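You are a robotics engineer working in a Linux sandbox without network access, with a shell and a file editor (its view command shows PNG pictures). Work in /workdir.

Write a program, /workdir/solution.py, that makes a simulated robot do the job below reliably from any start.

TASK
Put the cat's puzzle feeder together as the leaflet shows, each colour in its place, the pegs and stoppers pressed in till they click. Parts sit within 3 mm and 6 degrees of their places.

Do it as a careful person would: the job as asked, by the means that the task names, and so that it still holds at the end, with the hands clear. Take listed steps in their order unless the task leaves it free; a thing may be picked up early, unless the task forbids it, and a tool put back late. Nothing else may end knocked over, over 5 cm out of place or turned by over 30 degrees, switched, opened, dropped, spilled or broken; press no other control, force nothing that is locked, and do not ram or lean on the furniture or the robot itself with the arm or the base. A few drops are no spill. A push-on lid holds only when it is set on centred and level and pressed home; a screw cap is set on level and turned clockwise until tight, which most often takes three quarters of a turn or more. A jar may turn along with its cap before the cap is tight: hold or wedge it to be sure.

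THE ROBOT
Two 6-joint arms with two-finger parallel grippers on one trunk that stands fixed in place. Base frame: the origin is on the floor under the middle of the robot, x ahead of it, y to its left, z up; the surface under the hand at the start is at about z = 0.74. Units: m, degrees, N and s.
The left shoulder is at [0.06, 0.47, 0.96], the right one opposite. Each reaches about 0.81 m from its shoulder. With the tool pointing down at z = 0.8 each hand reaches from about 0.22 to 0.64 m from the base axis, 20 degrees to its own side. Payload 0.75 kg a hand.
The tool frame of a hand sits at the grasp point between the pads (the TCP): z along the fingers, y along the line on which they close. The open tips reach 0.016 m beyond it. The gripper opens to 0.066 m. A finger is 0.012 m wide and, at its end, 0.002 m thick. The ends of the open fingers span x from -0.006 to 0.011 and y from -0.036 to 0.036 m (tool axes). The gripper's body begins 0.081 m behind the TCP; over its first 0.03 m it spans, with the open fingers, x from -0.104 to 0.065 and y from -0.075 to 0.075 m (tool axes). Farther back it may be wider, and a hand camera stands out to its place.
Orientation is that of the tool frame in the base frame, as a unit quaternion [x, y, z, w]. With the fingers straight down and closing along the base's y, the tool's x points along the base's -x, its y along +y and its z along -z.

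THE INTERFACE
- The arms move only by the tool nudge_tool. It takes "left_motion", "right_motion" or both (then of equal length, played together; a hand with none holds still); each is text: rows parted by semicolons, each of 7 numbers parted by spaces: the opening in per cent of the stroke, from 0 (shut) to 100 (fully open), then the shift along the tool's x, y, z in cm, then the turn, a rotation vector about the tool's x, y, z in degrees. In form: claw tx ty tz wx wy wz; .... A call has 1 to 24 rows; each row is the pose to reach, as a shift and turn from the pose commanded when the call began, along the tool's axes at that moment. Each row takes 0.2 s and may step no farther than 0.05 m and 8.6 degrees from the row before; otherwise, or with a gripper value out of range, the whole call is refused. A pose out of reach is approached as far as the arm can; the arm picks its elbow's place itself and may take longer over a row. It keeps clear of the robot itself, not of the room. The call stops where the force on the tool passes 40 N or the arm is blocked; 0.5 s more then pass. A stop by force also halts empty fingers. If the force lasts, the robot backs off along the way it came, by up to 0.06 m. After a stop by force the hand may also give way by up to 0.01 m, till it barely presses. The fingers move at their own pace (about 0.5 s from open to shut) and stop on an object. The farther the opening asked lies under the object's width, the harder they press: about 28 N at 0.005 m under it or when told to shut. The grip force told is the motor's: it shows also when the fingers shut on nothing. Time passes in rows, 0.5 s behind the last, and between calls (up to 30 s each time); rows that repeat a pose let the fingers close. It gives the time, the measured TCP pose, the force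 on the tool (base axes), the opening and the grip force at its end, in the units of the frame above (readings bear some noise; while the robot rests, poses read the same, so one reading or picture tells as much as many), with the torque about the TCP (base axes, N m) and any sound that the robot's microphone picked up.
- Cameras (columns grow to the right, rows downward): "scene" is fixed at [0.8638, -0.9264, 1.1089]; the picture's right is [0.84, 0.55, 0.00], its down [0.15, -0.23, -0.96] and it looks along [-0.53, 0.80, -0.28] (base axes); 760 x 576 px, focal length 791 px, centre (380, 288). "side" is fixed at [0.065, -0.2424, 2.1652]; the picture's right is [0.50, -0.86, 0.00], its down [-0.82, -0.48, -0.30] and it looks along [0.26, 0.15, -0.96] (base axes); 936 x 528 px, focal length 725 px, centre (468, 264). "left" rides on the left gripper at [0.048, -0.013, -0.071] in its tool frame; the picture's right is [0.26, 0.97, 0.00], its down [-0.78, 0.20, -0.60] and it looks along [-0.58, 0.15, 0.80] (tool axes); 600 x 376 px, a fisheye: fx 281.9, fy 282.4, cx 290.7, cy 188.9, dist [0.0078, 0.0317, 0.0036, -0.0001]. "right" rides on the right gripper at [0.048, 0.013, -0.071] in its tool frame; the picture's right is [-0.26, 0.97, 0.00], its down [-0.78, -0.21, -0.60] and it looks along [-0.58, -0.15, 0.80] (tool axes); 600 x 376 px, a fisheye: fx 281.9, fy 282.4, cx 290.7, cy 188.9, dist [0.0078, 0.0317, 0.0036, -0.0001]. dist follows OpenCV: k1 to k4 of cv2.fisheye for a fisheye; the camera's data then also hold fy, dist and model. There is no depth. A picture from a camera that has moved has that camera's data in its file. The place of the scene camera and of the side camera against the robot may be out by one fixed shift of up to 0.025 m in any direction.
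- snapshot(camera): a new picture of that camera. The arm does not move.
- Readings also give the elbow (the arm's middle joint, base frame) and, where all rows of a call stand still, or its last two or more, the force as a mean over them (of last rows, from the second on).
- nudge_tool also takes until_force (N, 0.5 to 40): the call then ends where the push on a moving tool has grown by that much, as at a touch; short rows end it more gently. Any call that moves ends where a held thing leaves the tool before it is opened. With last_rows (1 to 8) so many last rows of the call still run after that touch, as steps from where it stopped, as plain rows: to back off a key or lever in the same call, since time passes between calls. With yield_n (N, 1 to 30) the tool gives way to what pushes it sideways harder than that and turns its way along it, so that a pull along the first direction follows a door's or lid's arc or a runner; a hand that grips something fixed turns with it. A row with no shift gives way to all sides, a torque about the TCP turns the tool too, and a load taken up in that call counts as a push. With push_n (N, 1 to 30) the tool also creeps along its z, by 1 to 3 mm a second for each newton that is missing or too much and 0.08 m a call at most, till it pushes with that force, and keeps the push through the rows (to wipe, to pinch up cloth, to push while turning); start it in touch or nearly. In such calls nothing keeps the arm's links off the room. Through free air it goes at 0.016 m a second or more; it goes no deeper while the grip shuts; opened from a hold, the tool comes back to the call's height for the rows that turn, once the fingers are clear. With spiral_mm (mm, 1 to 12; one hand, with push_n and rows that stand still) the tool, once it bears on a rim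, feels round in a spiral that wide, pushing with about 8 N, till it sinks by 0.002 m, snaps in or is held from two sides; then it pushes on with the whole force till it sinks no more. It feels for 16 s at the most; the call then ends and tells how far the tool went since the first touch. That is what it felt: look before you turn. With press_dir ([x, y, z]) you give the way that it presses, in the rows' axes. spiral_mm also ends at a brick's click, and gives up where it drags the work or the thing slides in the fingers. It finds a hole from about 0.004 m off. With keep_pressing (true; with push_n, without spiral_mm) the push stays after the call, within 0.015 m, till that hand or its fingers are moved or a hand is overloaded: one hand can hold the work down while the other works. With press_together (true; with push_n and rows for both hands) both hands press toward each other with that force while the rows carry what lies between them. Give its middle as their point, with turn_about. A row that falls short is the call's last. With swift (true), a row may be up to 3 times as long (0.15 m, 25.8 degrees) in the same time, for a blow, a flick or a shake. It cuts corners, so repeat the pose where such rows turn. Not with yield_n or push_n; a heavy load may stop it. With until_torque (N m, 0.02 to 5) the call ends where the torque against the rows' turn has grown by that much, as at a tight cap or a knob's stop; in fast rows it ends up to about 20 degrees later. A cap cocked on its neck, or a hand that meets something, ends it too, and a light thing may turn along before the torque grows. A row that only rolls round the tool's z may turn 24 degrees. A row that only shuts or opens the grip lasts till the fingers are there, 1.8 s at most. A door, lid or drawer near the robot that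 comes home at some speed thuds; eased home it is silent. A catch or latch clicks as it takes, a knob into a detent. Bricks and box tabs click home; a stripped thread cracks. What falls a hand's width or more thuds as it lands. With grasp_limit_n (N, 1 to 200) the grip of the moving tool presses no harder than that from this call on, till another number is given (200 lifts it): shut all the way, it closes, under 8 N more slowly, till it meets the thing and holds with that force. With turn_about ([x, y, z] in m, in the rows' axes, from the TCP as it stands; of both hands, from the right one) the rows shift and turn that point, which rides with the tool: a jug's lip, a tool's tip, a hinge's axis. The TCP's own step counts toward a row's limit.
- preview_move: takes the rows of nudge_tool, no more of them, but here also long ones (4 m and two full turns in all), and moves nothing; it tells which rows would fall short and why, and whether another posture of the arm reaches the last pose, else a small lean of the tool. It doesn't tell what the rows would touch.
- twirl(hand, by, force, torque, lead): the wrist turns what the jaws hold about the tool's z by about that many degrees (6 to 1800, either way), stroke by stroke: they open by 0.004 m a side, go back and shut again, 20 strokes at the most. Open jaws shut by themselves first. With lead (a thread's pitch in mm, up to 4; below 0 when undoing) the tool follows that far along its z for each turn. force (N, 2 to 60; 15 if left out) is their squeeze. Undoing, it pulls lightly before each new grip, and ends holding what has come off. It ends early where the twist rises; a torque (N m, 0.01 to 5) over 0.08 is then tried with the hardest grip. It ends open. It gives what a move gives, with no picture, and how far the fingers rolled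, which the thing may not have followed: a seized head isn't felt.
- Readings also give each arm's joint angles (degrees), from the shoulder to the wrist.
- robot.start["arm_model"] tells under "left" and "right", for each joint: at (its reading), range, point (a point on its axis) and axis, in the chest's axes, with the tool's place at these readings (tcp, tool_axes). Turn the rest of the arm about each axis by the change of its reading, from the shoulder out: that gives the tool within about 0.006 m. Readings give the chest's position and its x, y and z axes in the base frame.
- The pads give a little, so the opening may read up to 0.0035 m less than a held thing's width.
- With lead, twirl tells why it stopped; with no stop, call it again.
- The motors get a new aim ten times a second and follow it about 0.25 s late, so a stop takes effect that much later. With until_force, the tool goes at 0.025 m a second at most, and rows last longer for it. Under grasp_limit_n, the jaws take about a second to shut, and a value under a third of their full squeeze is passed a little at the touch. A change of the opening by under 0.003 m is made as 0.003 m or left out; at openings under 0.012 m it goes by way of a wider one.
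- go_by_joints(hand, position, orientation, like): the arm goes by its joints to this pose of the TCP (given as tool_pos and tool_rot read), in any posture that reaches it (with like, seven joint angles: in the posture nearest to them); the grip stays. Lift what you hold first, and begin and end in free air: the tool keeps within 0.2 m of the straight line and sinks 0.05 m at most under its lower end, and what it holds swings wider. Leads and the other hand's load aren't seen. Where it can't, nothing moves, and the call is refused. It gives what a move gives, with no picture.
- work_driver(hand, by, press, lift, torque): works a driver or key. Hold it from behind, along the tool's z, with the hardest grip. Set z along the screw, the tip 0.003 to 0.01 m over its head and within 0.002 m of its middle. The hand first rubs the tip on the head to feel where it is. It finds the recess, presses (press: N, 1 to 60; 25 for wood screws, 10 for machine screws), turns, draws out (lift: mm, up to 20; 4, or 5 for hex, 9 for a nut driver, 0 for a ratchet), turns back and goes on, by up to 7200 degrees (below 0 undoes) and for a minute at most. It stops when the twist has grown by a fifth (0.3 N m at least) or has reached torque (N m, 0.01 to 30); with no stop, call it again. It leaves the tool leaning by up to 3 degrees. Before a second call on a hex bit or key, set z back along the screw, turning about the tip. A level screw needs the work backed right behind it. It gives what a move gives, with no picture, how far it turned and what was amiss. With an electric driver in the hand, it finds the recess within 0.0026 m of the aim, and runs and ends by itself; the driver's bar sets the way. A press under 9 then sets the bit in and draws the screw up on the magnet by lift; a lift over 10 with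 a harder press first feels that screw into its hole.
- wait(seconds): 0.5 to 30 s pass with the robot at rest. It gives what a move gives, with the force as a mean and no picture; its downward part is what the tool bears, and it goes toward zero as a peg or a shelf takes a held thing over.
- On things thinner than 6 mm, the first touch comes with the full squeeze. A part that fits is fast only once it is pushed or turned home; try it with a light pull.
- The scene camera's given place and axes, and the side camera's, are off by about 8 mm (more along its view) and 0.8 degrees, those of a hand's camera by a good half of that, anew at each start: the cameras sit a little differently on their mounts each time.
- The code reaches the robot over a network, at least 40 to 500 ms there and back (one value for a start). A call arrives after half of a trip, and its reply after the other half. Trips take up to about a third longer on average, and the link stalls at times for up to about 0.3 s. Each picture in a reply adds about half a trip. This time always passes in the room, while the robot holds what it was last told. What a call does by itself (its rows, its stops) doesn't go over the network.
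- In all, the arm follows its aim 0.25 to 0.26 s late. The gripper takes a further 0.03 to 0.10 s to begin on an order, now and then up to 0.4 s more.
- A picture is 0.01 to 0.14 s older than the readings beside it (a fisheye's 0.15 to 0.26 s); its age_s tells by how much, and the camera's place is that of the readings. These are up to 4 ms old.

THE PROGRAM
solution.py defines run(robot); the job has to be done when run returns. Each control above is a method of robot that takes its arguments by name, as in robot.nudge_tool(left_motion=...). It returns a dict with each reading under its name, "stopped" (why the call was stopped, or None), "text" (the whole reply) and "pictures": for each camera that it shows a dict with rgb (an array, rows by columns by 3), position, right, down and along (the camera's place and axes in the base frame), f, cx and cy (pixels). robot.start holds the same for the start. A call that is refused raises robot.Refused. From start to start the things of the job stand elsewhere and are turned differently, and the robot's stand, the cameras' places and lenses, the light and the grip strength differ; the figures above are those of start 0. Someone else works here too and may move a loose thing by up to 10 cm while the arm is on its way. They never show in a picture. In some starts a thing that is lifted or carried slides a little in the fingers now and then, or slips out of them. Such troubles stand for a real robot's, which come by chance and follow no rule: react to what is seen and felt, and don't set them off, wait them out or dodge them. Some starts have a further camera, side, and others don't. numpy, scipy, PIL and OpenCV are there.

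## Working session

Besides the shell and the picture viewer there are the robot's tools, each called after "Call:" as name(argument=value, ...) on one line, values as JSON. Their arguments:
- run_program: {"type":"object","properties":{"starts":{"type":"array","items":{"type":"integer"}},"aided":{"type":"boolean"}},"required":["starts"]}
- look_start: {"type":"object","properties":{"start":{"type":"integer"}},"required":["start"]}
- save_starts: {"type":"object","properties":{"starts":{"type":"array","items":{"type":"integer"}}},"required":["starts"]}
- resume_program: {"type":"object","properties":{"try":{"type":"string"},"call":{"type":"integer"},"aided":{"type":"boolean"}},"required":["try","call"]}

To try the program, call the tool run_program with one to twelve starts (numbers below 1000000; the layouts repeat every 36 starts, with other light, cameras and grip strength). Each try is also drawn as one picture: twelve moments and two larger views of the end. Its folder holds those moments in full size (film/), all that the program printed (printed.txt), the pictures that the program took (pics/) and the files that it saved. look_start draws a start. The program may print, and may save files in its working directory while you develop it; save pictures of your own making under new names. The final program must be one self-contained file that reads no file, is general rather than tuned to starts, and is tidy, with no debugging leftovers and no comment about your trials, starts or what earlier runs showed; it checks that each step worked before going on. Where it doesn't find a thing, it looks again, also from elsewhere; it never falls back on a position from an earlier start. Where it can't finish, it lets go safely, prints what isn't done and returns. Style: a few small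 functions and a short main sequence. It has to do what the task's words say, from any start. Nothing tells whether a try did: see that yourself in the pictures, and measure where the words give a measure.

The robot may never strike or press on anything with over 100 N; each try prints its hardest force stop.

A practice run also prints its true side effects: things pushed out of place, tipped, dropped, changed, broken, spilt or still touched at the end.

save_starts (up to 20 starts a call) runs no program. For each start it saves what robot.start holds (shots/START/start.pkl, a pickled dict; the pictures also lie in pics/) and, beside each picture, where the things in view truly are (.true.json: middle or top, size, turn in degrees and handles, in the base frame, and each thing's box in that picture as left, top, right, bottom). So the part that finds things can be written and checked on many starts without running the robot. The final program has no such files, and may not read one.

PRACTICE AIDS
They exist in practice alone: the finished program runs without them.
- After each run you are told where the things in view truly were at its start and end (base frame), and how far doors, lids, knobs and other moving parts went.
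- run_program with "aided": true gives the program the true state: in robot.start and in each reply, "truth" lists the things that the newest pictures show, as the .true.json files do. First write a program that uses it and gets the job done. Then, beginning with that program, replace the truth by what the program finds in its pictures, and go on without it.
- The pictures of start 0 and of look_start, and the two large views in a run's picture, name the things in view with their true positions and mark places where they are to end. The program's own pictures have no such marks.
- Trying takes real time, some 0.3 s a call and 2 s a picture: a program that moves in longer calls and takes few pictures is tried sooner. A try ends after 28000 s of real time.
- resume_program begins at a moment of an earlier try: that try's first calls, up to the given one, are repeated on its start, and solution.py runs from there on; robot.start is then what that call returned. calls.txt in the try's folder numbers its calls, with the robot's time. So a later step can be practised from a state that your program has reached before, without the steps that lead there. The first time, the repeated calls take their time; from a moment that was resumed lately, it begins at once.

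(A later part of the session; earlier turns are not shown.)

```bash
cd /workdir; cat src/p4_arm.py src/p5_plan.py
```

```text
# ---------------------------------------------------------------- calibration and motion

class Rig:
    """A Kalman filter over the base's x, y and yaw on the mat and over four errors of each arm, six numbers each:
    those of its stand, of its joints and of its tool, and a passing one that fades as the posture changes."""
    PASSING = np.repeat([0.0012, 0.004], 3)

    def __init__(self):
        self.robot, self.state, self.postures = inv(flat_pose(0.45, 0, -np.pi / 2, MAT_HEIGHT)), np.zeros(51), {}
        self.spread = self.noise(0, [0.03, 0.03, 0.008, 0.008, 0.008, 0.01], [0.08, 0.02, 0.02, 0.08, 0.08, 0.08], np.repeat([0.002, 0.01], 3))

    @staticmethod
    def noise(base, stand=0, joints=0, tool=0):
        arm = [np.broadcast_to(sigma, 6) for sigma in (stand, joints, tool, 0)]
        return np.diag(np.concatenate([base * np.array([1, 1, 5]), *arm, *arm]) ** 2)

    @staticmethod
    def errors(side, state):
        return np.split(state[..., 3:27] if side > 0 else state[..., 27:], 4, -1)

    @property
    def base(self):
        return flat_pose(*self.state[:3])

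    def tool(self, side, q, x=0):
        """The tool's true pose at these joint readings."""
        stand, joints, tool, passing = self.errors(side, self.state + x)
        return self.robot @ twist(stand) @ links(side, q + joints)[1] @ twist(tool + passing)

    def joints(self, side, T):
        """The joint readings at which the tool truly stands at this pose."""
        stand, joints, tool, passing = self.errors(side, self.state)
        return solve_arm(side, inv(self.robot @ twist(stand)) @ T @ inv(twist(tool + passing))) - joints

    def camera(self, view):
        """The view's pose as the filter has it, and how that and the base's pose change with the state."""
        poses = self.tool(view.arm.side, view.q, 1e-6 * np.eye(52, 51, -1)) @ view.arm.mount
        return poses[0], np.vstack([untwist(inv(poses[0]) @ poses[1:]).T / 1e-6, np.eye(3, 51)])

    def jolt(self, base, mat=0):
        """Allows for the base and the mat to have moved by about so much."""
        self.spread = self.spread + self.noise(base, mat * np.array([1, 1, 0, 0, 0, 2]))

    def fade(self, side, q):
        kept, which = np.ones(51), self.errors(side, np.arange(51))[3]
        kept[which] = 0.98 * np.exp(-norm(q - self.postures.get(side, np.inf)) / (40 * DEG))
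        self.state, self.spread, self.postures[side] = kept * self.state, np.outer(kept, kept) * self.spread, q
        self.spread[which, which] += (1 - kept[which] ** 2) * self.PASSING ** 2
        self.jolt(3e-5, 3e-5)

    def gain(self, slopes):
        return np.linalg.solve(slopes @ self.spread @ slopes.T, slopes @ self.spread).T

    def adopt(self, view, base):
        """Takes over the poses that were found for the view and the base."""
        self.state[:3] = planar(base)
        self.fade(view.arm.side, view.q)
        for _ in range(5):
            camera, slopes = self.camera(view)
            self.state = self.state + self.gain(slopes)[:, :6] @ untwist(inv(camera) @ view.pose)

    def register(self, view, blockers):
        """Fits the mat and the base in the view and sets its pose. Returns whether both are where expected."""
        def frames(x):
            camera = inv(view.pose @ twist(x[:, :6]))
            return np.stack([camera @ shift(x[:, 9:]), camera @ flat_pose(*(self.state[:3] + x[:, 6:9]).T)], 1)

        def attempt(spread, wider, blurs):
            prior = block_diag(slopes @ spread @ slopes.T, np.eye(3) * 4e-4 ** 2)
            return fit(frames, targets, wider * prior, blurs, gap=0.016, trust=1 / wider), spread

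        self.fade(view.arm.side, view.q)
        view.pose, slopes = self.camera(view)
        targets = [(view, MAT, np.vstack([blockers, BASE.bounds(self.base)]) @ view.pose), (view, BASE, blockers @ view.pose)]
        found, spread = attempt(self.spread, 1, ())
        for moved, least in ((0, 0.5), (0.004, 0.75)):
            if (found.hits < 0.75 * found.counts - 5).any():
                again, doubt = attempt(self.spread + self.noise(moved, [moved / 2] * 2 + [0] * 3 + [moved]), 3, (7, 5, 3.5, 2.5, 1.5))
                if again.share > max(least, found.share + 20 / (found.counts.sum() + 5)):
                    found, spread = again, doubt
        if (found.hits < 0.45 * found.counts - 12).any():
            return False
        self.spread = spread
        gain = self.gain(slopes)
        rest = np.eye(51) - gain @ slopes
        self.state, self.spread = self.state + gain @ found.x[:9], rest @ spread @ rest.T + gain @ found.spread[:9, :9] @ gain.T
        view.pose = self.camera(view)[0]
        return True


class Link:
    """The robot's controls, with the newest readings and whether the last catch that was heard took hold."""

    def __init__(self, robot):
        self.robot, self.readings, self.latched = robot, robot.start, False

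    def __call__(self, control, **arguments):
        try:
            reply = getattr(self.robot, control)(**arguments)
        except self.robot.Refused as refusal:
            raise Trouble(str(refusal))
        self.readings = {**self.readings, **reply}
        for sound in re.findall(r"\b(snap|click|pop)\b", " ".join(re.findall("heard:.*", reply["text"]))):
            self.latched = sound != "pop"
        return reply


class Arm:
    """One arm. Its joints stick and sag, so each order leads its aim by the lag that is to be expected."""
    STIFFNESS = np.array([120, 265, 280, 58, 100, 20])
    STILL = np.radians([0.04, 0.08, 0.08, 0.05, 0.05, 0.1])

    def __init__(self, link, rig, side):
        self.link, self.rig, self.side, self.name = link, rig, side, "left" if side > 0 else "right"
        self.mount, self.gains, self.opening, self.bias = MOUNTS[side], np.ones(3), STROKE, np.zeros((2, 6))
        self.held = self.grip = self.first_grip = self.order = None

    @property
    def q(self):
        turn = Rotation.from_quat(self.link.readings[self.name + "_tool_rot"]).as_matrix()
        return solve_arm(self.side, pose(turn, self.link.readings[self.name + "_tool_pos"]))

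    @property
    def width(self):
        return self.link.readings[self.name + "_grip_width"]

    def tool(self, q=None):
        return self.rig.tool(self.side, self.q if q is None else q)

    def joints(self, tool):
        return self.rig.joints(self.side, tool)

    def hulls(self):
        return hand_hulls(self.tool(), self.width)

    def order_for(self, q, way=0):
        """The order that brings the joints to q when they come along this way."""
        reach = 0.306 * np.sin(q[1] + 0.2) + 0.3 * np.sin(q[1] + q[2])
        falling, rising = self.bias + np.radians([[0.28, 3.8 * reach, 0.9, 0.1, 0.12, 0.3], [-0.28, 0.85 * reach, 0.1, -0.12, -0.06, -0.26]])
        return q - (rising + falling + (rising - falling) * np.clip(way / self.STILL, -1, 1)) / 2

    def jump(self, order):
        """Gives the joints one order, which lands more exactly than rows do, and lets the arm come to rest."""
        T = links(self.side, order)[1]
        reply = self.link("go_by_joints", hand=self.name, position=T[:3, 3].tolist(),
                          orientation=Rotation.from_matrix(T[:3, :3]).as_quat().tolist(), like=np.insert(order / DEG, 2, 0).tolist())
        self.order = order
        self.link("wait", seconds=0.5)
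        return reply["stopped"]

    def go(self, order):
        """Jumps to the order or, where that is refused, as it is near the other hand, goes there by rows."""
        try:
            stopped = self.jump(order)
        except Trouble:
            stopped = self.send([order] * 2)
        self.unless(stopped)

    def anchor(self):
        """Gives the arm a known order for where it stands, since rows count from the last order."""
        self.order = self.order_for(self.q)
        with suppress(Trouble):
            self.jump(self.order)

    def unless(self, stopped):
        if stopped:
            self.anchor()
            raise Trouble(stopped)

    def nudge(self, rows, **options):
        claw = np.clip(100 * self.opening / STROKE, 0, 100)
        text = ";".join(" ".join(f"{v:.4f}" for v in (claw, *row)) for row in rows * np.repeat([100, 1 / DEG], 3))
        return self.link("nudge_tool", **{self.name + "_motion": text}, **options)["stopped"]

    def send(self, orders, opening=None):
        """Plays joint orders as rows, adding rows where a step is too long."""
        self.opening, path = self.opening if opening is None else opening, [self.order]
        for order in orders:
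            poses = links(self.side, np.linspace(path[-1], order, 9))[1]
            steps = untwist(inv(poses[:-1]) @ poses[1:]) * 8
            rows = 1 + int(max(norm(steps[:, :3]).max() / 0.044, norm(steps[:, 3:]).max() / (7.8 * DEG)))
            path += list(np.linspace(path[-1], order, rows + 1)[1:])
        for some in np.array_split(np.array(path[1:]), 1 + (len(path) - 2) // 24):
            stopped = self.nudge(untwist(inv(links(self.side, self.order)[1]) @ links(self.side, some)[1]))
            self.order = some[-1]
            self.unless(stopped or abs(self.q - self.order).max() > 8 * DEG and "the arm fell short")

    def follow(self, path, opening=None):
        """Moves through joint readings, after taking up the joints' play."""
        path = [self.q, *path]
        ways = np.diff(path, axis=0)
        orders = [self.order_for(q, way) for q, way in zip(path, [ways[0], *ways])]
        self.send(orders + orders[-1:], opening)

    def glide(self, tool):
        """Moves the tool in a straight line."""
        start = self.tool()
        self.follow(self.near(self.joints(start @ twist(np.linspace(0, 1, 4)[1:, None] * untwist(inv(start) @ tool)))))

    def near(self, q):
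        if abs(q - self.q).max() > 60 * DEG:
            raise Trouble("the arm can't go straight there")
        return q

    def step(self, tool, push=0, at=TIP):
        """A short move to a pose, at which a point of the tool is to push straight down with that force."""
        q = self.near(self.joints(tool))
        heights = carry(self.tool(q + 1e-6 * np.eye(7, 6, -1)), at[None])[:, 0, 2]
        q = q - (heights[1:] - heights[0]) / 1e-6 * push / self.STIFFNESS
        self.go(self.order_for(q, q - self.q))

    def creep(self, tool):
        """A short move in free air, which teaches the lags."""
        way = self.joints(tool) - self.q
        self.step(tool)
        error = np.clip(self.q - self.joints(tool), -0.4 * DEG, 0.4 * DEG) * [way < -2 * self.STILL, way > 2 * self.STILL]
        self.bias = np.clip(self.bias + [0.25, 0.25, 0.15, 0.1, 0.1, 0.1] * error, -0.6 * DEG, 0.6 * DEG)

    def press(self, tool, at, forces, done):
        """Presses ever harder till it is done."""
        for force in forces:
            if not done():
                self.step(tool, force, at)

    def seek(self):
        """Feels round for the hole under the held part."""
        here, below = links(self.side, self.joints(shift([0 * Z, -0.01 * Z]) @ self.tool()))[1]
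        way = unit((below - here)[:3, 3] @ links(self.side, self.order)[1][:3, :3])
        self.nudge(np.zeros((2, 6)), push_n=4, spiral_mm=4, press_dir=way.tolist())
        self.anchor()

    def squeeze(self, opening):
        self.send([self.order] * 3, opening)

    def let_go(self, opening):
        self.held = None
        self.squeeze(opening)
        self.glide(self.tool() @ shift(-BACK * Z))


# ---------------------------------------------------------------- parts and grasps

@dataclass(eq=False)
class Kind:
    """A kind of part. Its goals lie in the base's frame, its racks in the mat's; it rests with one of ups upward."""
    name: str
    shape: Shape
    paint: tuple
    turns: np.ndarray
    ups: list
    grasps: list
    goals: list
    entry: float
    racks: list = field(default_factory=list)
    clicks: bool = False


@dataclass(eq=False)
class Part:
    kind: Kind
    pose: np.ndarray
    goal: object = None
    score: float = 0.0

    @property
    def centre(self):
        return carry(self.pose, self.kind.shape.middle[None])[0]


@dataclass(eq=False)
class Grasp:
    pose: np.ndarray
    width: float
    cost: float = 0.0
    rough: bool = False


def pinches(width, depth, leans, *points, turn=np.eye(4)):
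    """Grasps that close along the turned y axis, with the tips depth past a point (y, z, cost)."""
    return [Grasp(shift((0, y, z)) @ turn @ aim((0, 0, 0), 0, lean) @ shift(depth * Z - TIP), width, cost)
            for y, z, cost in points for lean in leans]


def places(spots, z):
    return [shift((*spot, z)) for spot in spots]


ROUND, HALF = spin(2, np.arange(0, 360, 15) * DEG), spin(2, np.array([0, np.pi]))
UP, DOWN, X_UP, Y_UP, ACROSS = np.eye(4), spin(0, np.pi), spin(1, -np.pi / 2), spin(0, np.pi / 2), spin(2, np.pi / 2)
STEEP, SIDEWAYS, BELOW = np.arange(-60, 61, 10), np.array([-120, -105, -90, -75, 75, 90, 105, 120]), np.array([-150, 150, 180])
SLANT = np.r_[STEEP, -55, -45, 45, 55, SIDEWAYS]
KIT = [
    Kind("post", POST, (50, 0.06, 0.27, 0, 85), HALF, [X_UP, Y_UP],
         pinches(0.022, 0.003, SLANT, (0, 0.04, 0), (0, 0.054, 0.2), (0, 0.07, 0.8)) + pinches(0.022, 0.003, SIDEWAYS, (0, 0.025, 0.4))
         + pinches(0.014, 0.004, SLANT, (0, 0.045, 0.1), turn=ACROSS),
         places(POST_HOLES, 0.008), 0.014, places([(-0.365, 0.025), (-0.305, 0.025)], 0)),
    Kind("drum", DRUM, (-63, 0.06, 1, 0, 300), np.vstack([ROUND, DOWN @ ROUND]), [X_UP],
         pinches(0.038, 0.008, np.arange(40, 141, 10), (0, 0, 0), (0, 0.022, 0.6), (0, -0.022, 0.6)),
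         [shift((-0.075, 0.06, 0.0715)) @ X_UP], 0.0235),
    Kind("stopper", STOPPER, (25, -0.035, 0.11, 0, 90), HALF, [X_UP, Y_UP, DOWN],
         pinches(0.0214, 0.001, np.r_[SLANT, BELOW], (0, 0.007, 0))
         + pinches(0.0136, 0.001, np.r_[SLANT, BELOW], (0, 0.007, 0), turn=ACROSS)
         + pinches(0.0128, 0.001, np.r_[SIDEWAYS, BELOW], (0, -0.008, 0.5), turn=ACROSS),
         places(POST_HOLES, 0.093), 0.014, clicks=True),
    Kind("tall peg", TALL, (152, 0.08, 1, 0, 300), ROUND, [X_UP],
         pinches(0.018, 0.004, SLANT, (0, 0.034, 0)) + pinches(0.018, 0.004, SIDEWAYS, (0, 0.012, 0.2)),
         places(TALL_HOLES, DECK), 0.013, places(PEG_RACK, 0.014), True),
    Kind("short peg", SHORT, (52, 0.27, 1, 85, 300), ROUND, [X_UP],
         pinches(0.018, 0.004, SLANT, (0, 0.018, 0)) + pinches(0.018, 0.004, SIDEWAYS, (0, 0.005, 0.3))
         + pinches(0.0096, 0.003, SIDEWAYS, (0, -0.008, 0.8)),
         places(SHORT_HOLES, DECK), 0.013, places(PEG_RACK, 0.014), True),
    Kind("fence", FENCE, (213, 0.1, 1, 0, 300), HALF, [X_UP],
         pinches(0.006, 0.004, np.r_[-60:61:5, SIDEWAYS], (0, 0.025, 0), (0.02, 0.024, 0.6), (-0.02, 0.024, 0.6),
                 (0.028, 0.029, 1.2), (-0.028, 0.029, 1.2), turn=ACROSS)
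         + pinches(0.04, 0.0015, (-20, 0, 20), (0, 0.02, 1), turn=X_UP @ ACROSS),
         places(FENCE_SLOTS, 0.008), 0.014, places([(u, -0.085) for u in (0.244, 0.29, 0.336)], 0)),
    Kind("well", WELL, (50, -0.025, 0.08, 70, 300), ROUND, [UP, spin(0, 0.6), X_UP, DOWN],
         pinches(0.044, 0.002, SLANT, (0, 0.022, 0)) + pinches(0.044, 0.002, np.r_[SIDEWAYS, BELOW], (0, 0.008, 0.3)),
         places(RECESSES, 0.008), 0.014),
    *[Kind(name + " cover", COVER, (hue, dull, 1, 0, 300), ROUND, [UP, spin(0, 0.6), spin(0, 2.3)],
           pinches(0.0154, 0.002, STEEP, (0, 0.02, 0)) + pinches(0.048, 0.003, np.r_[SIDEWAYS, BELOW], (0, 0.009, 0.8)),
           places([spot], 0.031), 0.007)
      for name, hue, dull, spot in zip(("red", "yellow", "blue"), (31, 80, 252), (0.16, 0.17, 0.1), RECESSES)]]


def rests(kind):
    """The ways in which a kind may lie, flat or leaning, without those that look alike."""
    leans = twist(np.c_[np.zeros((5, 3)), [0, 0.4, -0.4, 0, 0], [0, 0, 0, 0.4, -0.4], np.zeros(5)])
    poses = (ROUND[:, None, None] @ leans[:, None] @ np.array(kind.ups)).reshape(-1, 4, 4)
    sides = (poses[:, None] @ kind.turns)[..., :3, 0]
    looks = np.c_[poses[:, :3, 2], np.einsum("nki,nkj->nij", sides, sides).reshape(-1, 9) / len(kind.turns)]
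    return poses[np.unique((looks * 9.7).round(), axis=0, return_index=True)[1]]


def hand(opening):
    """Groups of spheres (x, y, z, radius) that cover the hand, with more room the farther they lie from the tips."""
    tip = np.array([(x, y, 0.0155, 0) for y in (0, 0.0023) for x in (-0.0013, 0.0036, 0.0084)])
    root = np.array([(x, y, -0.05, 0.002) for x, y in ((-0.025, 0.0085), (0, 0.0085), (0.0215, 0.0085),
                                                       (-0.025, 0.0185), (0, 0.027), (0.0215, 0.031))])
    slices = [np.vstack(some) for some in np.split(np.array([tip + t * (root - tip) for t in np.linspace(0, 1, 12) ** 1.4]), 4)]
    finger = [group + [0, opening / 2, 0, 0] for group in (*slices, grid([-0.015, 0.018], [0.018], [-0.056, -0.074], [0.015]))]
    return finger + [group * [1, -1, 1, 1] for group in finger] + [
        grid([-0.012, 0.012], np.linspace(-0.06, 0.06, 7), [-0.097], [0.02]),
        grid([-0.089, -0.066, -0.04], [-0.012, 0.012], [-0.1, -0.122], [0.021]),
        grid([0.048], [-0.014, 0.014], [-0.083, -0.1], [0.022]), grid([0], [0], [-0.145, -0.2], [0.045])]


def hand_hulls(tool, opening):
    return np.array([np.c_[Shape.SIDES, -(group[:, :3] @ Shape.SIDES.T + group[:, 3:]).max(0)] for group in hand(opening)]) @ inv(tool)


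def gaps(tools, spheres, hulls):
    """The gap between the spheres, carried by each tool pose, and each convex body: (poses, bodies)."""
    points, radius = carry(tools, spheres[:, :3]).astype(np.float32), spheres[:, 3].astype(np.float32)
    out = np.ones((len(tools), len(hulls)))
    for i in np.flatnonzero((outside(hulls, tools[:, :3, 3] - 0.08 * tools[:, :3, 2]) < 0.2).any(1)):
        out[:, i] = (outside(hulls[i].astype(np.float32), points.reshape(-1, 3)).reshape(len(tools), -1) - radius).min(1)
    return out


def crowding(gap, scale=0.003):
    return np.where(gap.min(-1) > -scale, np.exp(-np.maximum(gap, -scale) / scale).sum(-1), np.inf)


def strain(q):
    """What joint angles cost: nothing in the middle of their ranges, too much beyond them."""
    room = np.minimum(q - LIMITS[0], LIMITS[1] - q)
    return np.where(room.min(-1) > 0, np.exp(-np.maximum(room, 0) / np.radians([5, 5, 15, 20, 10, 8])).sum(-1), np.inf)


BACK, LIFT = 0.05, 0.04
SLACKS = [(0.016, 0), (0.008, 0.5), (0.004, 2)]


def stances(arm, kind, T, grasps, hulls):
    """For each grasp of a part at T, the best of its like ways: the cost, the tool's pose and the opening."""
    tools = T @ kind.turns @ np.array([grasp.pose for grasp in grasps])[:, None]
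    cost = ((np.arccos(np.clip(-tools[..., 2, 2], -1, 1)) / (70 * DEG)) ** 2 + 4 * tools[..., 2, 1] ** 2
            + np.where((tools[..., 2, 2] < -0.1) & (abs(tools[..., 2, 1]) < 0.65), 0, np.inf))
    ok = np.isfinite(cost)
    q = arm.joints(np.array([tools[ok], tools[ok] @ shift(-BACK * Z), shift(LIFT * Z) @ tools[ok]]))
    cost[ok] += strain(q).max(0) + np.where(abs(q - q[0]).max((0, 2)) < 40 * DEG, 0, np.inf)
    widths = np.array([grasp.width for grasp in grasps])
    crowd, opening = np.full(cost.shape, np.inf), np.zeros(cost.shape)
    for width, (slack, extra) in product(set(widths), SLACKS):
        ok = np.isfinite(cost) & (widths == width)[:, None] & (crowd > extra)
        if ok.any():
            spheres = np.vstack(hand(min(width + slack, STROKE)))
            value = 2 * crowding(gaps(tools[ok], spheres, hulls)) + extra
            opening[ok], crowd[ok] = np.where(value < crowd[ok], width + slack, opening[ok]), np.minimum(value, crowd[ok])
    best = np.arange(len(grasps)), np.argmin(cost + crowd, 1)
    return (cost + crowd)[best] + [grasp.cost for grasp in grasps], tools[best], np.minimum(opening[best], STROKE)
```

```bash
cd /workdir; cat src/p6_cell.py src/p7_route.py
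```

```text
# ---------------------------------------------------------------- the work cell

FAINT, LIKELY, SURE = 0.3, 0.5, 0.68


def odds(T):
    """Parts seldom lie upside down."""
    return 0.8 if T[2, 2] < -0.5 else 1.0


class Cell:
    """The two arms and all that is known about the table."""
    GROUND = Shape(block(0, 0, 3, 3, -0.2, TABLE))
    BENCH = Shape(block(-0.08, 0, 0.5, 1.6, 0.7, 0.835))

    def __init__(self, robot):
        self.link, self.rig = Link(robot), Rig()
        self.arms = [Arm(self.link, self.rig, side) for side in (-1, 1)]
        self.parts, self.views, self.hints, self.blanks = [], [], [], []
        self.oriented, self.stray, self.leaflet, self.lost_at = False, False, None, None

    def fixtures(self):
        hulls = [self.GROUND.hulls, MAT.hulls, BASE.bounds(self.rig.base)] if self.oriented else [self.GROUND.hulls]
        return np.vstack(hulls + ([] if self.leaflet is None else [LEAFLET.bounds(self.leaflet)]))

    def things(self, *but):
        for arm in self.arms:
            if arm.held:
                arm.held.pose = arm.tool() @ arm.grip
        for part in self.parts:
            if part.goal is not None:
                part.pose = self.rig.base @ part.goal
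        return np.vstack([BASE.hulls[:0]] + [part.kind.shape.bounds(part.pose) for part in self.parts if part not in but])

    def obstacles(self, *but):
        return np.vstack([self.fixtures(), self.BENCH.bounds(self.rig.robot), self.things(*but)])

    def loose(self, kind):
        return [part for part in self.parts if part.kind is kind and part.goal is None]

    def lacks(self, kind):
        return len(kind.goals) - sum(part.kind is kind for part in self.parts)

    def snap(self, arm):
        return self.link("snapshot", camera=arm.name)["pictures"][arm.name]

    def look(self, arm):
        view = View(self.snap(arm), arm)
        self.stray = not self.rig.register(view, np.vstack([self.things(), self.other(arm).hulls()]))
        return view

    def watch(self, arm):
        """A look before a fine move, for which the mat and the base have to be in their places."""
        view = self.look(arm)
        if self.stray:
            raise Trouble("the base or the mat has moved")
        return view

    def route(self, arm, start, end):
        """Joint readings from start to end, arched up and drawn in as far as the scene calls for."""
        spheres, hulls = np.vstack(hand(arm.width)), np.vstack([self.obstacles(arm.held), self.other(arm).hulls()])
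        if arm.held:
            spheres = np.vstack([spheres, np.c_[carry(arm.grip, arm.held.kind.shape.samples), np.zeros(40)]])
        t, best = np.linspace(0, 1, 25)[:, None], (-np.inf, None)
        need = np.minimum(0.035, gaps(arm.tool(np.array([start, end])), spheres, hulls).min(1))
        need = np.minimum(0.03, np.minimum(need[0] + 0.1 * t, need[1] + 0.1 * (1 - t)))[:, 0] - 0.004
        for rise, tuck in ((0, 0), (4, 0), (8, 0), (14, 0), (14, 12), (22, 10), (30, 25), (45, 35)):
            arch = np.minimum(1, 6 * np.minimum(t, 1 - t)) * np.radians([0, -rise - tuck / 2, tuck, 0, 0, 0])
            path = start + np.clip(1.2 * t - 0.1 if rise else t, 0, 1) * (end - start) + arch
            room = (gaps(arm.tool(path), spheres, hulls).min(1) - need).min()
            best = max(best, (room, path[[2, 4, 12, 20, 22, 24]] if rise else path[[12, 24]]), key=lambda one: one[0])
            if room > 0:
                break
        return list(best[1])

    def park(self, arm):
        self.travel(arm, solve_arm(arm.side, aim((0.3, 0.48 * arm.side, 1.03), 0)))

    def travel(self, arm, end, opening=None):
        arm.follow(self.route(arm, arm.q, end) + [end], opening)

    def other(self, arm):
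        return self.arms[self.arms[0] is arm]

    def use(self, arm):
        """Gets the other arm out of the way."""
        other = self.other(arm)
        if links(other.side, other.q)[1][1, 3] * other.side < 0.44:
            self.park(other)

    def viewpoint(self, arm, target, distance, heading=90):
        """The joint readings and their cost for a clear view of the target, looking toward about that heading."""
        headings, leans = grid(np.arange(0, 360, 15), np.arange(-15, 50, 10)).T
        tools = spin(2, headings * DEG) @ spin(1, np.pi - leans * DEG)
        tools = shift(target) @ tools @ shift(-arm.mount[:3, 3] - distance * unit(np.array([-0.26, 0.04 * arm.side, 1])))
        q = arm.joints(tools)
        cost = strain(q) + ((leans + 10) / 45) ** 2 + (1 - np.cos((headings - heading) * DEG)) + 0.1 * norm(q - arm.q)
        cost += crowding(gaps(tools, np.vstack(hand(STROKE)), self.obstacles()) - 0.025, 0.02)
        return cost.min(), q[cost.argmin()]

    def look_at(self, target, distance, heading=90):
        cost, q, arm = min(((*self.viewpoint(arm, target, distance, heading), arm) for arm in self.arms if not arm.held),
                           key=lambda one: one[0])
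        if np.isfinite(cost):
            self.use(arm)
            self.travel(arm, q, STROKE)
            return self.look(arm)

    def orient(self):
        """Finds each camera's mount, the base and the mat, and with them each arm's first calibration."""
        spots = grid(np.arange(0.26, 0.64, 0.012), np.arange(-0.24, 0.2, 0.012), np.arange(0, 360, 6) * DEG)
        for arm in self.arms:
            arm.anchor()
        for arm in self.arms:
            self.use(arm)
            pictures = [self.link.robot.start["pictures"][arm.name]]
            for x, y, heading in ((0.33, 0.1, -20), (0.28, 0.05, -10), (0.42, 0.12, -15), (0.36, 0.2, -50), (0.3, 0.14, 0)):
                self.travel(arm, solve_arm(arm.side, aim((x, y * arm.side, 1.01), heading * arm.side, -6)), STROKE)
                pictures.append(self.snap(arm))
                arm.mount = find_mount(pictures, arm)
                if self.place_view(View(pictures[-1], arm), self.rig.robot @ flat_pose(*spots.T, MAT_HEIGHT), not self.oriented):
                    break
            else:
                raise Trouble("the base was not found")
        self.find_leaflet()

    def find_base(self):
        """Finds the base and the mat again, if a view of the whole confirms that one of them has moved."""
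        spots = grid(*[np.arange(-0.13, 0.131, 0.01)] * 2, np.arange(-45, 46, 5) * DEG)
        for heading in (90, 45, 135):
            view = self.look_at(self.rig.base[:3, 3], 0.3, heading)
            if view and (not self.stray or self.place_view(view, self.rig.base @ flat_pose(*spots.T), True, 0.7) and not self.stray):
                return
        raise Trouble("the base was not found again")

    def place_view(self, view, guesses, anew, strict=1.0):
        """Calibrates the view's arm by the base; anew also finds the mat, and the base's place on it."""
        T, found = sweep(BASE, guesses, [view], np.array([0.01, 0.01, 0.015, 0.08, 0.08, 0.05]), (7, 5, 3.5, 2.5, 1.5))
        if found.share < 0.7 * strict or found.hits.sum() < 170 * strict:
            return False
        base = flat_pose(*planar(T)) if anew else self.rig.base
        view.pose = base @ inv(T) @ view.pose
        if anew:
            spots = grid(*(base[:2, 3:] + np.arange(-0.18, 0.181, 0.008)), np.arange(-12, 13, 2) * DEG)
            T, found = sweep(MAT, flat_pose(*spots.T), [view], np.array([5, 5, 1, 3, 3, 15]) * 1e-3, (5, 3.5, 2.5, 1.5))
            if found.share < 0.6 * strict or found.hits.sum() < 120 * strict:
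                return False
            back = inv(flat_pose(*planar(T)))
            view.pose, self.rig.robot, self.views = back @ view.pose, back @ self.rig.robot, []
            self.leaflet, self.oriented = None if self.leaflet is None else back @ self.leaflet, True
            base = back @ base
            self.rig.jolt(0.004, 0.005)
        self.rig.adopt(view, base)
        self.stray = not self.rig.register(view, self.things())
        self.views.append(view)
        return True

    def find_leaflet(self):
        spots = grid(np.arange(-0.35, 0.35, 0.015), np.arange(0.13, 0.36, 0.01), np.arange(-30, 31, 3) * DEG)
        self.leaflet = sweep(LEAFLET, flat_pose(*spots.T) @ LEAN, self.views, np.array([10, 4, 6, 5, 20, 20]) * 1e-3, (5, 3.5, 2.5, 1.5))[0]

    def balance(self, arm):
        """Sets the camera's white balance by the mat."""
        spots, tones = grid(np.arange(-0.41, 0.41, 0.01), np.arange(-0.165, 0.135, 0.01), [0]), []
        for view in (view for view in self.views if view.arm is arm):
            points = carry(inv(view.pose), spots)
            seen = view.sees(points, self.fixtures()[2:] @ view.pose)
            tones.append(view.sample(view.rgb, view.project(points)[None])[0][seen])
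        arm.gains = np.array([92, 104, 109]) / np.median(np.vstack(tones), 0)

    def hiding(self, *but):
        """What may hide a part, as a function of the view."""
        hulls = np.vstack([self.fixtures()[1:], self.things(*but)])
        return lambda view: hulls @ view.pose

    def unexplained(self, view):
        """The part of the picture that shows neither the fingers, the leaflet nor a known part."""
        mask, camera = view.clear.copy(), inv(view.pose)
        for shape, T in [(LEAFLET, self.leaflet)] + [(part.kind.shape, part.pose) for part in self.parts]:
            points = carry(camera @ T, shape.points)
            if points[:, 2].max() > 0:
                view.blot(mask, points[cv2.convexHull(view.project(points).astype(np.float32), returnPoints=False)[:, 0]]
                          if shape is not LEAFLET else points)
        return mask

    def best_views(self, views, point, most=4):
        local = [carry(inv(view.pose), point[None]) for view in views]
        hide = self.fixtures()[-1:]
        ranked = [(norm(p)[0] ** 2 / p[0, 2], i) for i, p in enumerate(local) if views[i].sees(p, hide @ views[i].pose)[0]]
        return [views[i] for _, i in sorted(ranked)[:most]]

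    def terrain(self):
        """The height of the fixtures' tops, as a function of points."""
        spots, hulls = grid(np.arange(-0.7, 0.7, 0.002), np.arange(-0.3, 0.4, 0.002), [0]), self.fixtures()[:-1]
        heights = np.max([np.where(outside(hull[None, :12], spots)[0] < 0, -hull[12, 3], TABLE) for hull in hulls], 0).reshape(700, 350)
        return lambda p: heights[np.clip((p[..., 0] * 500 + 350.5).astype(int), 0, 699), np.clip((p[..., 1] * 500 + 150.5).astype(int), 0, 349)]

    def guesses(self, kind, spot, views, masks, ground):
        """The few resting poses near a spot that best cover the kind's paint and meet edges."""
        shape, square = kind.shape, grid(np.arange(-2, 3), np.arange(-2, 3), [0])
        poses = shift(spot + 0.17 * shape.radius * square) @ rests(kind)[:, None] @ shift(-shape.middle)
        rim = carry(poses, shape.samples)
        poses[..., 2, 3] += (ground(rim) - rim[..., 2]).max(-1)
        inner = carry(poses, shape.middle + 0.9 * (shape.samples - shape.middle))
        fill, ranked = painted(kind.paint, inner.reshape(len(poses), -1, 3), views, masks).reshape(inner.shape[:3]).mean(-1), []
        for i in np.argsort(-fill.max(1))[:90]:
            near, edges, count = shift(0.0015 * square) @ poses[i, fill[i].argmax()], 0, 10
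            for view, camera in ((view, inv(view.pose)) for view in views[:3]):
                outline = view.outline(shape, camera @ near[12], 0.015)
                edges, count = edges + view.match(outline, camera @ near, 1.5), count + outline[2].sum()
            ranked.append((edges.max() / count * np.sqrt(fill[i].max()) * odds(near[0]), near[edges.argmax()]))
        return [T for _, T in sorted(ranked, key=lambda one: -one[0])[:4]]

    def weigh(self, kind, T, views, sigma=(2, 2, 2, 100, 100, 100), blurs=(2.5, 1.5)):
        """Fits a part's outline near T and rates it by its edges and its paint."""
        T, found = fit_pose(kind.shape, T, views, np.array(sigma) * 1e-3, shift(carry(T, kind.shape.middle[None])[0]),
                            self.hiding(), blurs=blurs, gap=0.008)
        points = carry(T, kind.shape.middle + 0.85 * (kind.shape.samples - kind.shape.middle))
        fill = painted(kind.paint, points[None], views, [view.clear for view in views])[0]
        fill = np.average(fill, weights=1e-3 + (outside(self.fixtures(), points) > 0).all(0))
        return Part(kind, T, score=found.share * fill ** 0.25 * odds(T))

    def search(self, kind, views):
        """Adds the missing parts of a kind that the views show, and notes faint ones for a closer look."""
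        missing, ground = self.lacks(kind), self.terrain()
        masks = {view: self.unexplained(view) for view in views}
        spots = grid(np.linspace(-0.62, 0.62, 310), np.arange(-0.2, 0.38, 0.004), [0]).reshape(310, -1, 3)
        spots[..., 2] = ground(spots) + np.ptp(kind.shape.corners, axis=0).min() / 2
        heat, blur = painted(kind.paint, spots, views, masks.values()), kind.shape.radius / 0.016
        heat[(outside(MAT.hulls[1:, :12], spots.reshape(-1, 3)) < 0.004).any(0).reshape(heat.shape)] *= 0.4
        heat = cv2.GaussianBlur(heat, (0, 0), blur) - 1.3 * cv2.GaussianBlur(heat, (0, 0), 3 * blur)
        peaks = (heat == cv2.dilate(heat, np.ones((5, 5)))) & (heat > 0.04)
        peaks = list(spots[peaks][np.argsort(-heat[peaks])][:2 * missing + 4])
        homes, found = self.homes(kind), []
        for i, spot in enumerate([carry(T, kind.shape.middle[None])[0] for T in homes] + peaks):
            near = self.best_views(views, spot)
            if near and i < len(homes):
                found.append(self.weigh(kind, homes[i], near, (1, 1, 1, 10, 10, 10), ()))
            elif near and sum(part.score > SURE for part in self.apart(found)) < missing:
                found += [self.weigh(kind, T, near) for T in self.guesses(kind, spot, near, [masks[view] for view in near], ground)]
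        for part in found:
            part.score -= 0.05 * min(3, sum(norm(blank - part.centre) < 0.015 for blank in self.blanks))
        found = self.apart(found)
        self.parts += [part for part in found if part.score > LIKELY][:missing]
        self.hints += [part.centre for part in found if FAINT < part.score <= LIKELY][:2 * self.lacks(kind)]

    def homes(self, kind):
        """The poses in which a kind stands in its rack or in the base."""
        return kind.racks + [self.rig.base @ goal for goal in kind.goals]

    def apart(self, found):
        """The best of the found parts that don't run into each other or into known ones."""
        kept = []
        for part in sorted(found, key=lambda one: -one.score):
            hulls = np.vstack([self.things()] + [other.kind.shape.bounds(other.pose) for other in kept])
            shape = part.kind.shape
            core = carry(part.pose, shape.middle + 0.7 * (shape.samples - shape.middle))
            if (outside(hulls, core) < 0).any(0).mean() < 0.1:
                kept.append(part)
        return kept

# ---------------------------------------------------------------- planning

@dataclass
class Leg:
    """One hand's share of a move: where it takes the part and, for a hand-over, where it then holds it out."""
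    arm: Arm
    grasp: Grasp
    tool: np.ndarray
    opening: float
    offer: np.ndarray = None


@dataclass(eq=False)
class Stop:
    """A pose of a part, which it enters from that height above. rest is the cost of getting from there to the goal."""
    pose: np.ndarray
    entry: float = 0.0
    rest: float = 100.0
    goal: object = None

    def rate(self, arms, kind, grasps, hulls, only=None):
        """Works out what it costs each arm to hold the part here by each grasp."""
        self.arms, self.grasps = arms, grasps
        self.ways = {arm: stances(arm, kind, self.pose, grasps, hulls) for arm in arms if only in (None, arm)}
        self.cost = np.array([self.ways[arm][0] if arm in self.ways else np.full(len(grasps), np.inf) for arm in arms])
        if self.entry:
            self.cost += [1 + (self.pose @ grasp.pose)[2, :3] @ SIGHT for grasp in grasps]
        return self

    def leg(self, index):
        i, k = np.unravel_index(index, self.cost.shape)
        _, tools, openings = self.ways[self.arms[i]]
        return Leg(self.arms[i], self.grasps[k], tools[k], openings[k])


def clear_spots(cell, part):
    """Spots with room for the part, before each arm and between them."""
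    spots = grid(np.arange(-0.52, 0.53, 0.01), np.arange(-0.14, 0.18, 0.01), [0.006])
    rim = outside(MAT.hulls[:1, :12], spots)[0]
    room = np.minimum(outside(np.vstack([cell.fixtures()[2:], cell.things(part)]), spots).min(0), abs(rim) + 0.01) - part.kind.shape.radius
    spots[:, 2] = np.where(rim < 0, 0, TABLE)
    wishes = carry(cell.rig.robot, np.array([[0.45, y, MAT_HEIGHT] for y in (-0.4, 0, 0.4)]))
    return [spots[np.argmax(np.minimum(room, 0.05) * 5 - norm(spots - wish) - 9 * (room < 0.006))] for wish in wishes]


def grounded(shape, T, low=np.inf):
    """The pose T, moved so that the shape stands over the origin and nothing, nor the height low, is under it."""
    return shift(-min(low, carry(T, shape.corners)[:, 2].min()) * Z - carry(T, shape.middle[None])[0] * [1, 1, 0]) @ T


def spare_stops(cell, part):
    """Where the part may be put down for a while: in a free rack or on a clear spot."""
    kind, things = part.kind, cell.things(part)
    stops = [Stop(T, kind.entry) for T in kind.racks if (outside(things, carry(T, kind.shape.samples)) > 0).all()]
    for spot, up in product(clear_spots(cell, part), kind.ups[:2 if kind.turns is HALF else 1]):
        stops += [Stop(T) for T in shift(spot) @ ROUND[::24 if up is UP else 3] @ grounded(kind.shape, up)]
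    return stops


def last_resorts(cell, arm):
    """Stops at which the hand can lay its part down, however that lies in the fingers."""
    hanging = grounded(arm.held.kind.shape, aim(0 * Z, 0, 15) @ arm.grip, -0.02)
    return [Stop(T, rest=200) for spot in clear_spots(cell, arm.held) for T in shift(spot) @ ROUND[::3] @ hanging]


def rough_grasps(cell, part, hulls):
    """The best few shallow or skewed grasps, which only serve to get the part out of a tight spot."""
    skews = grid([0], [0], [0, -0.0025], [-0.3, 0, 0.3], [0], [-0.35, 0, 0.35])
    grasps = [Grasp(grasp.pose @ shift(TIP) @ twist(skew) @ shift(-TIP), grasp.width + 0.006 * norm(skew), grasp.cost + 2 + 3 * norm(skew), True)
              for grasp in part.kind.grasps for skew in skews]
    cost = Stop(part.pose).rate(cell.arms, part.kind, grasps, hulls).cost.min(0)
    return [grasps[i] for i in np.argsort(cost)[:12] if np.isfinite(cost[i])]


def chart(cell, part, goal, grasps, hulls):
    """The goal and the spare stops, rated, each with its cost to the goal."""
    stops = [Stop(cell.rig.base @ goal, part.kind.entry, 0, goal)] + spare_stops(cell, part)
    for stop in stops:
        stop.rate(cell.arms, part.kind, grasps, hulls)
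    stops[0].cost[:, [grasp.rough for grasp in grasps]] = np.inf
    for stop in stops[1:] * 2:
        stop.rest = min(stop.rest, 2 + min((stop.cost + after.cost).min() + after.rest for after in stops))
    return stops


def hand_overs(cell, kind, here, onward, hulls):
    """Ways to pass the part to the other hand: their cost and their legs."""
    firm = np.where([grasp.rough for grasp in here.grasps], np.inf, here.cost)
    for index in np.argsort(firm, axis=None)[:40:5]:
        first = here.leg(index)
        for lean, roll in product((45, 70), range(-135, 180, 45)):
            offer = cell.rig.robot @ aim((0.42, 0, MAT_HEIGHT + 0.16), -75 * first.arm.side, lean, roll)
            cost = firm.flat[index] + strain(first.arm.joints(offer)) + 3
            if np.isfinite(cost):
                both = np.vstack([hulls, hand_hulls(offer, first.grasp.width)])
                air = Stop(offer @ inv(first.grasp.pose)).rate(cell.arms, kind, here.grasps, both, cell.other(first.arm))
                total = cost + air.cost + np.where([grasp.rough for grasp in here.grasps], np.inf, onward)
                if np.isfinite(total).any():
                    yield total.min(), [replace(first, offer=offer), air.leg(total.argmin())]


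def choose(cell, parts, goal, doubt):
    """The part that is easiest to bring to the goal; one that lies on the base comes first."""
    def effort(part):
        here, end = (Stop(T).rate(cell.arms, part.kind, part.kind.grasps, cell.obstacles(part)).cost for T in (part.pose, cell.rig.base @ goal))
        on_base = outside(BASE.bounds(cell.rig.base)[:, :12], part.centre[None])[0, 0] < 0
        return min((here + end).min(), 6) + min(here.min(), 12) + 2 * doubt * RNG.exponential() - 50 * on_base
    return min(parts, key=effort)


def holds(cell, part, hulls, doubt=0):
    """The part's stop, rated for its own grasps and, if these are poor, for rough ones too."""
    here = Stop(part.pose).rate(cell.arms, part.kind, part.kind.grasps, hulls)
    if here.cost.min() + doubt > 4:
        here.rate(cell.arms, part.kind, part.kind.grasps + rough_grasps(cell, part, hulls), hulls)
    return here


def trapped(cell, part):
    """Whether the parts that go in before this one would bar the way to it."""
    hulls = cell.obstacles(part)
    built = [kind.shape.bounds(cell.rig.base @ goal) for kind in KIT[:KIT.index(part.kind)] for goal in kind.goals]
    return holds(cell, part, np.vstack([hulls, *built])).cost.min() > max(holds(cell, part, hulls).cost.min(), 3) + 2


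def plan(cell, part, goal, doubt, aside=False):
    """The legs of the part's next move and the stops that it may go to. With doubt, other grasps get their turn."""
    hulls = cell.obstacles(part)
    here = holds(cell, part, hulls, doubt)
    here.cost += doubt * RNG.exponential(size=here.cost.shape)
    stops = chart(cell, part, goal, here.grasps, hulls)[aside:]
    onward = np.min([np.minimum(stop.cost + stop.rest, 30) for stop in stops], 0)
    ways = [((here.cost + onward).min(), [here.leg(np.argmin(here.cost + onward))])]
    if ways[0][0] > 7:
        ways += hand_overs(cell, part.kind, here, onward, hulls)
    cost, legs = min(ways, key=lambda way: way[0])
    if np.isinf(cost):
        raise Trouble(f"no way to take the {part.kind.name}")
    return legs, [stop for stop in stops if stop.goal is None or not legs[-1].grasp.rough]
```

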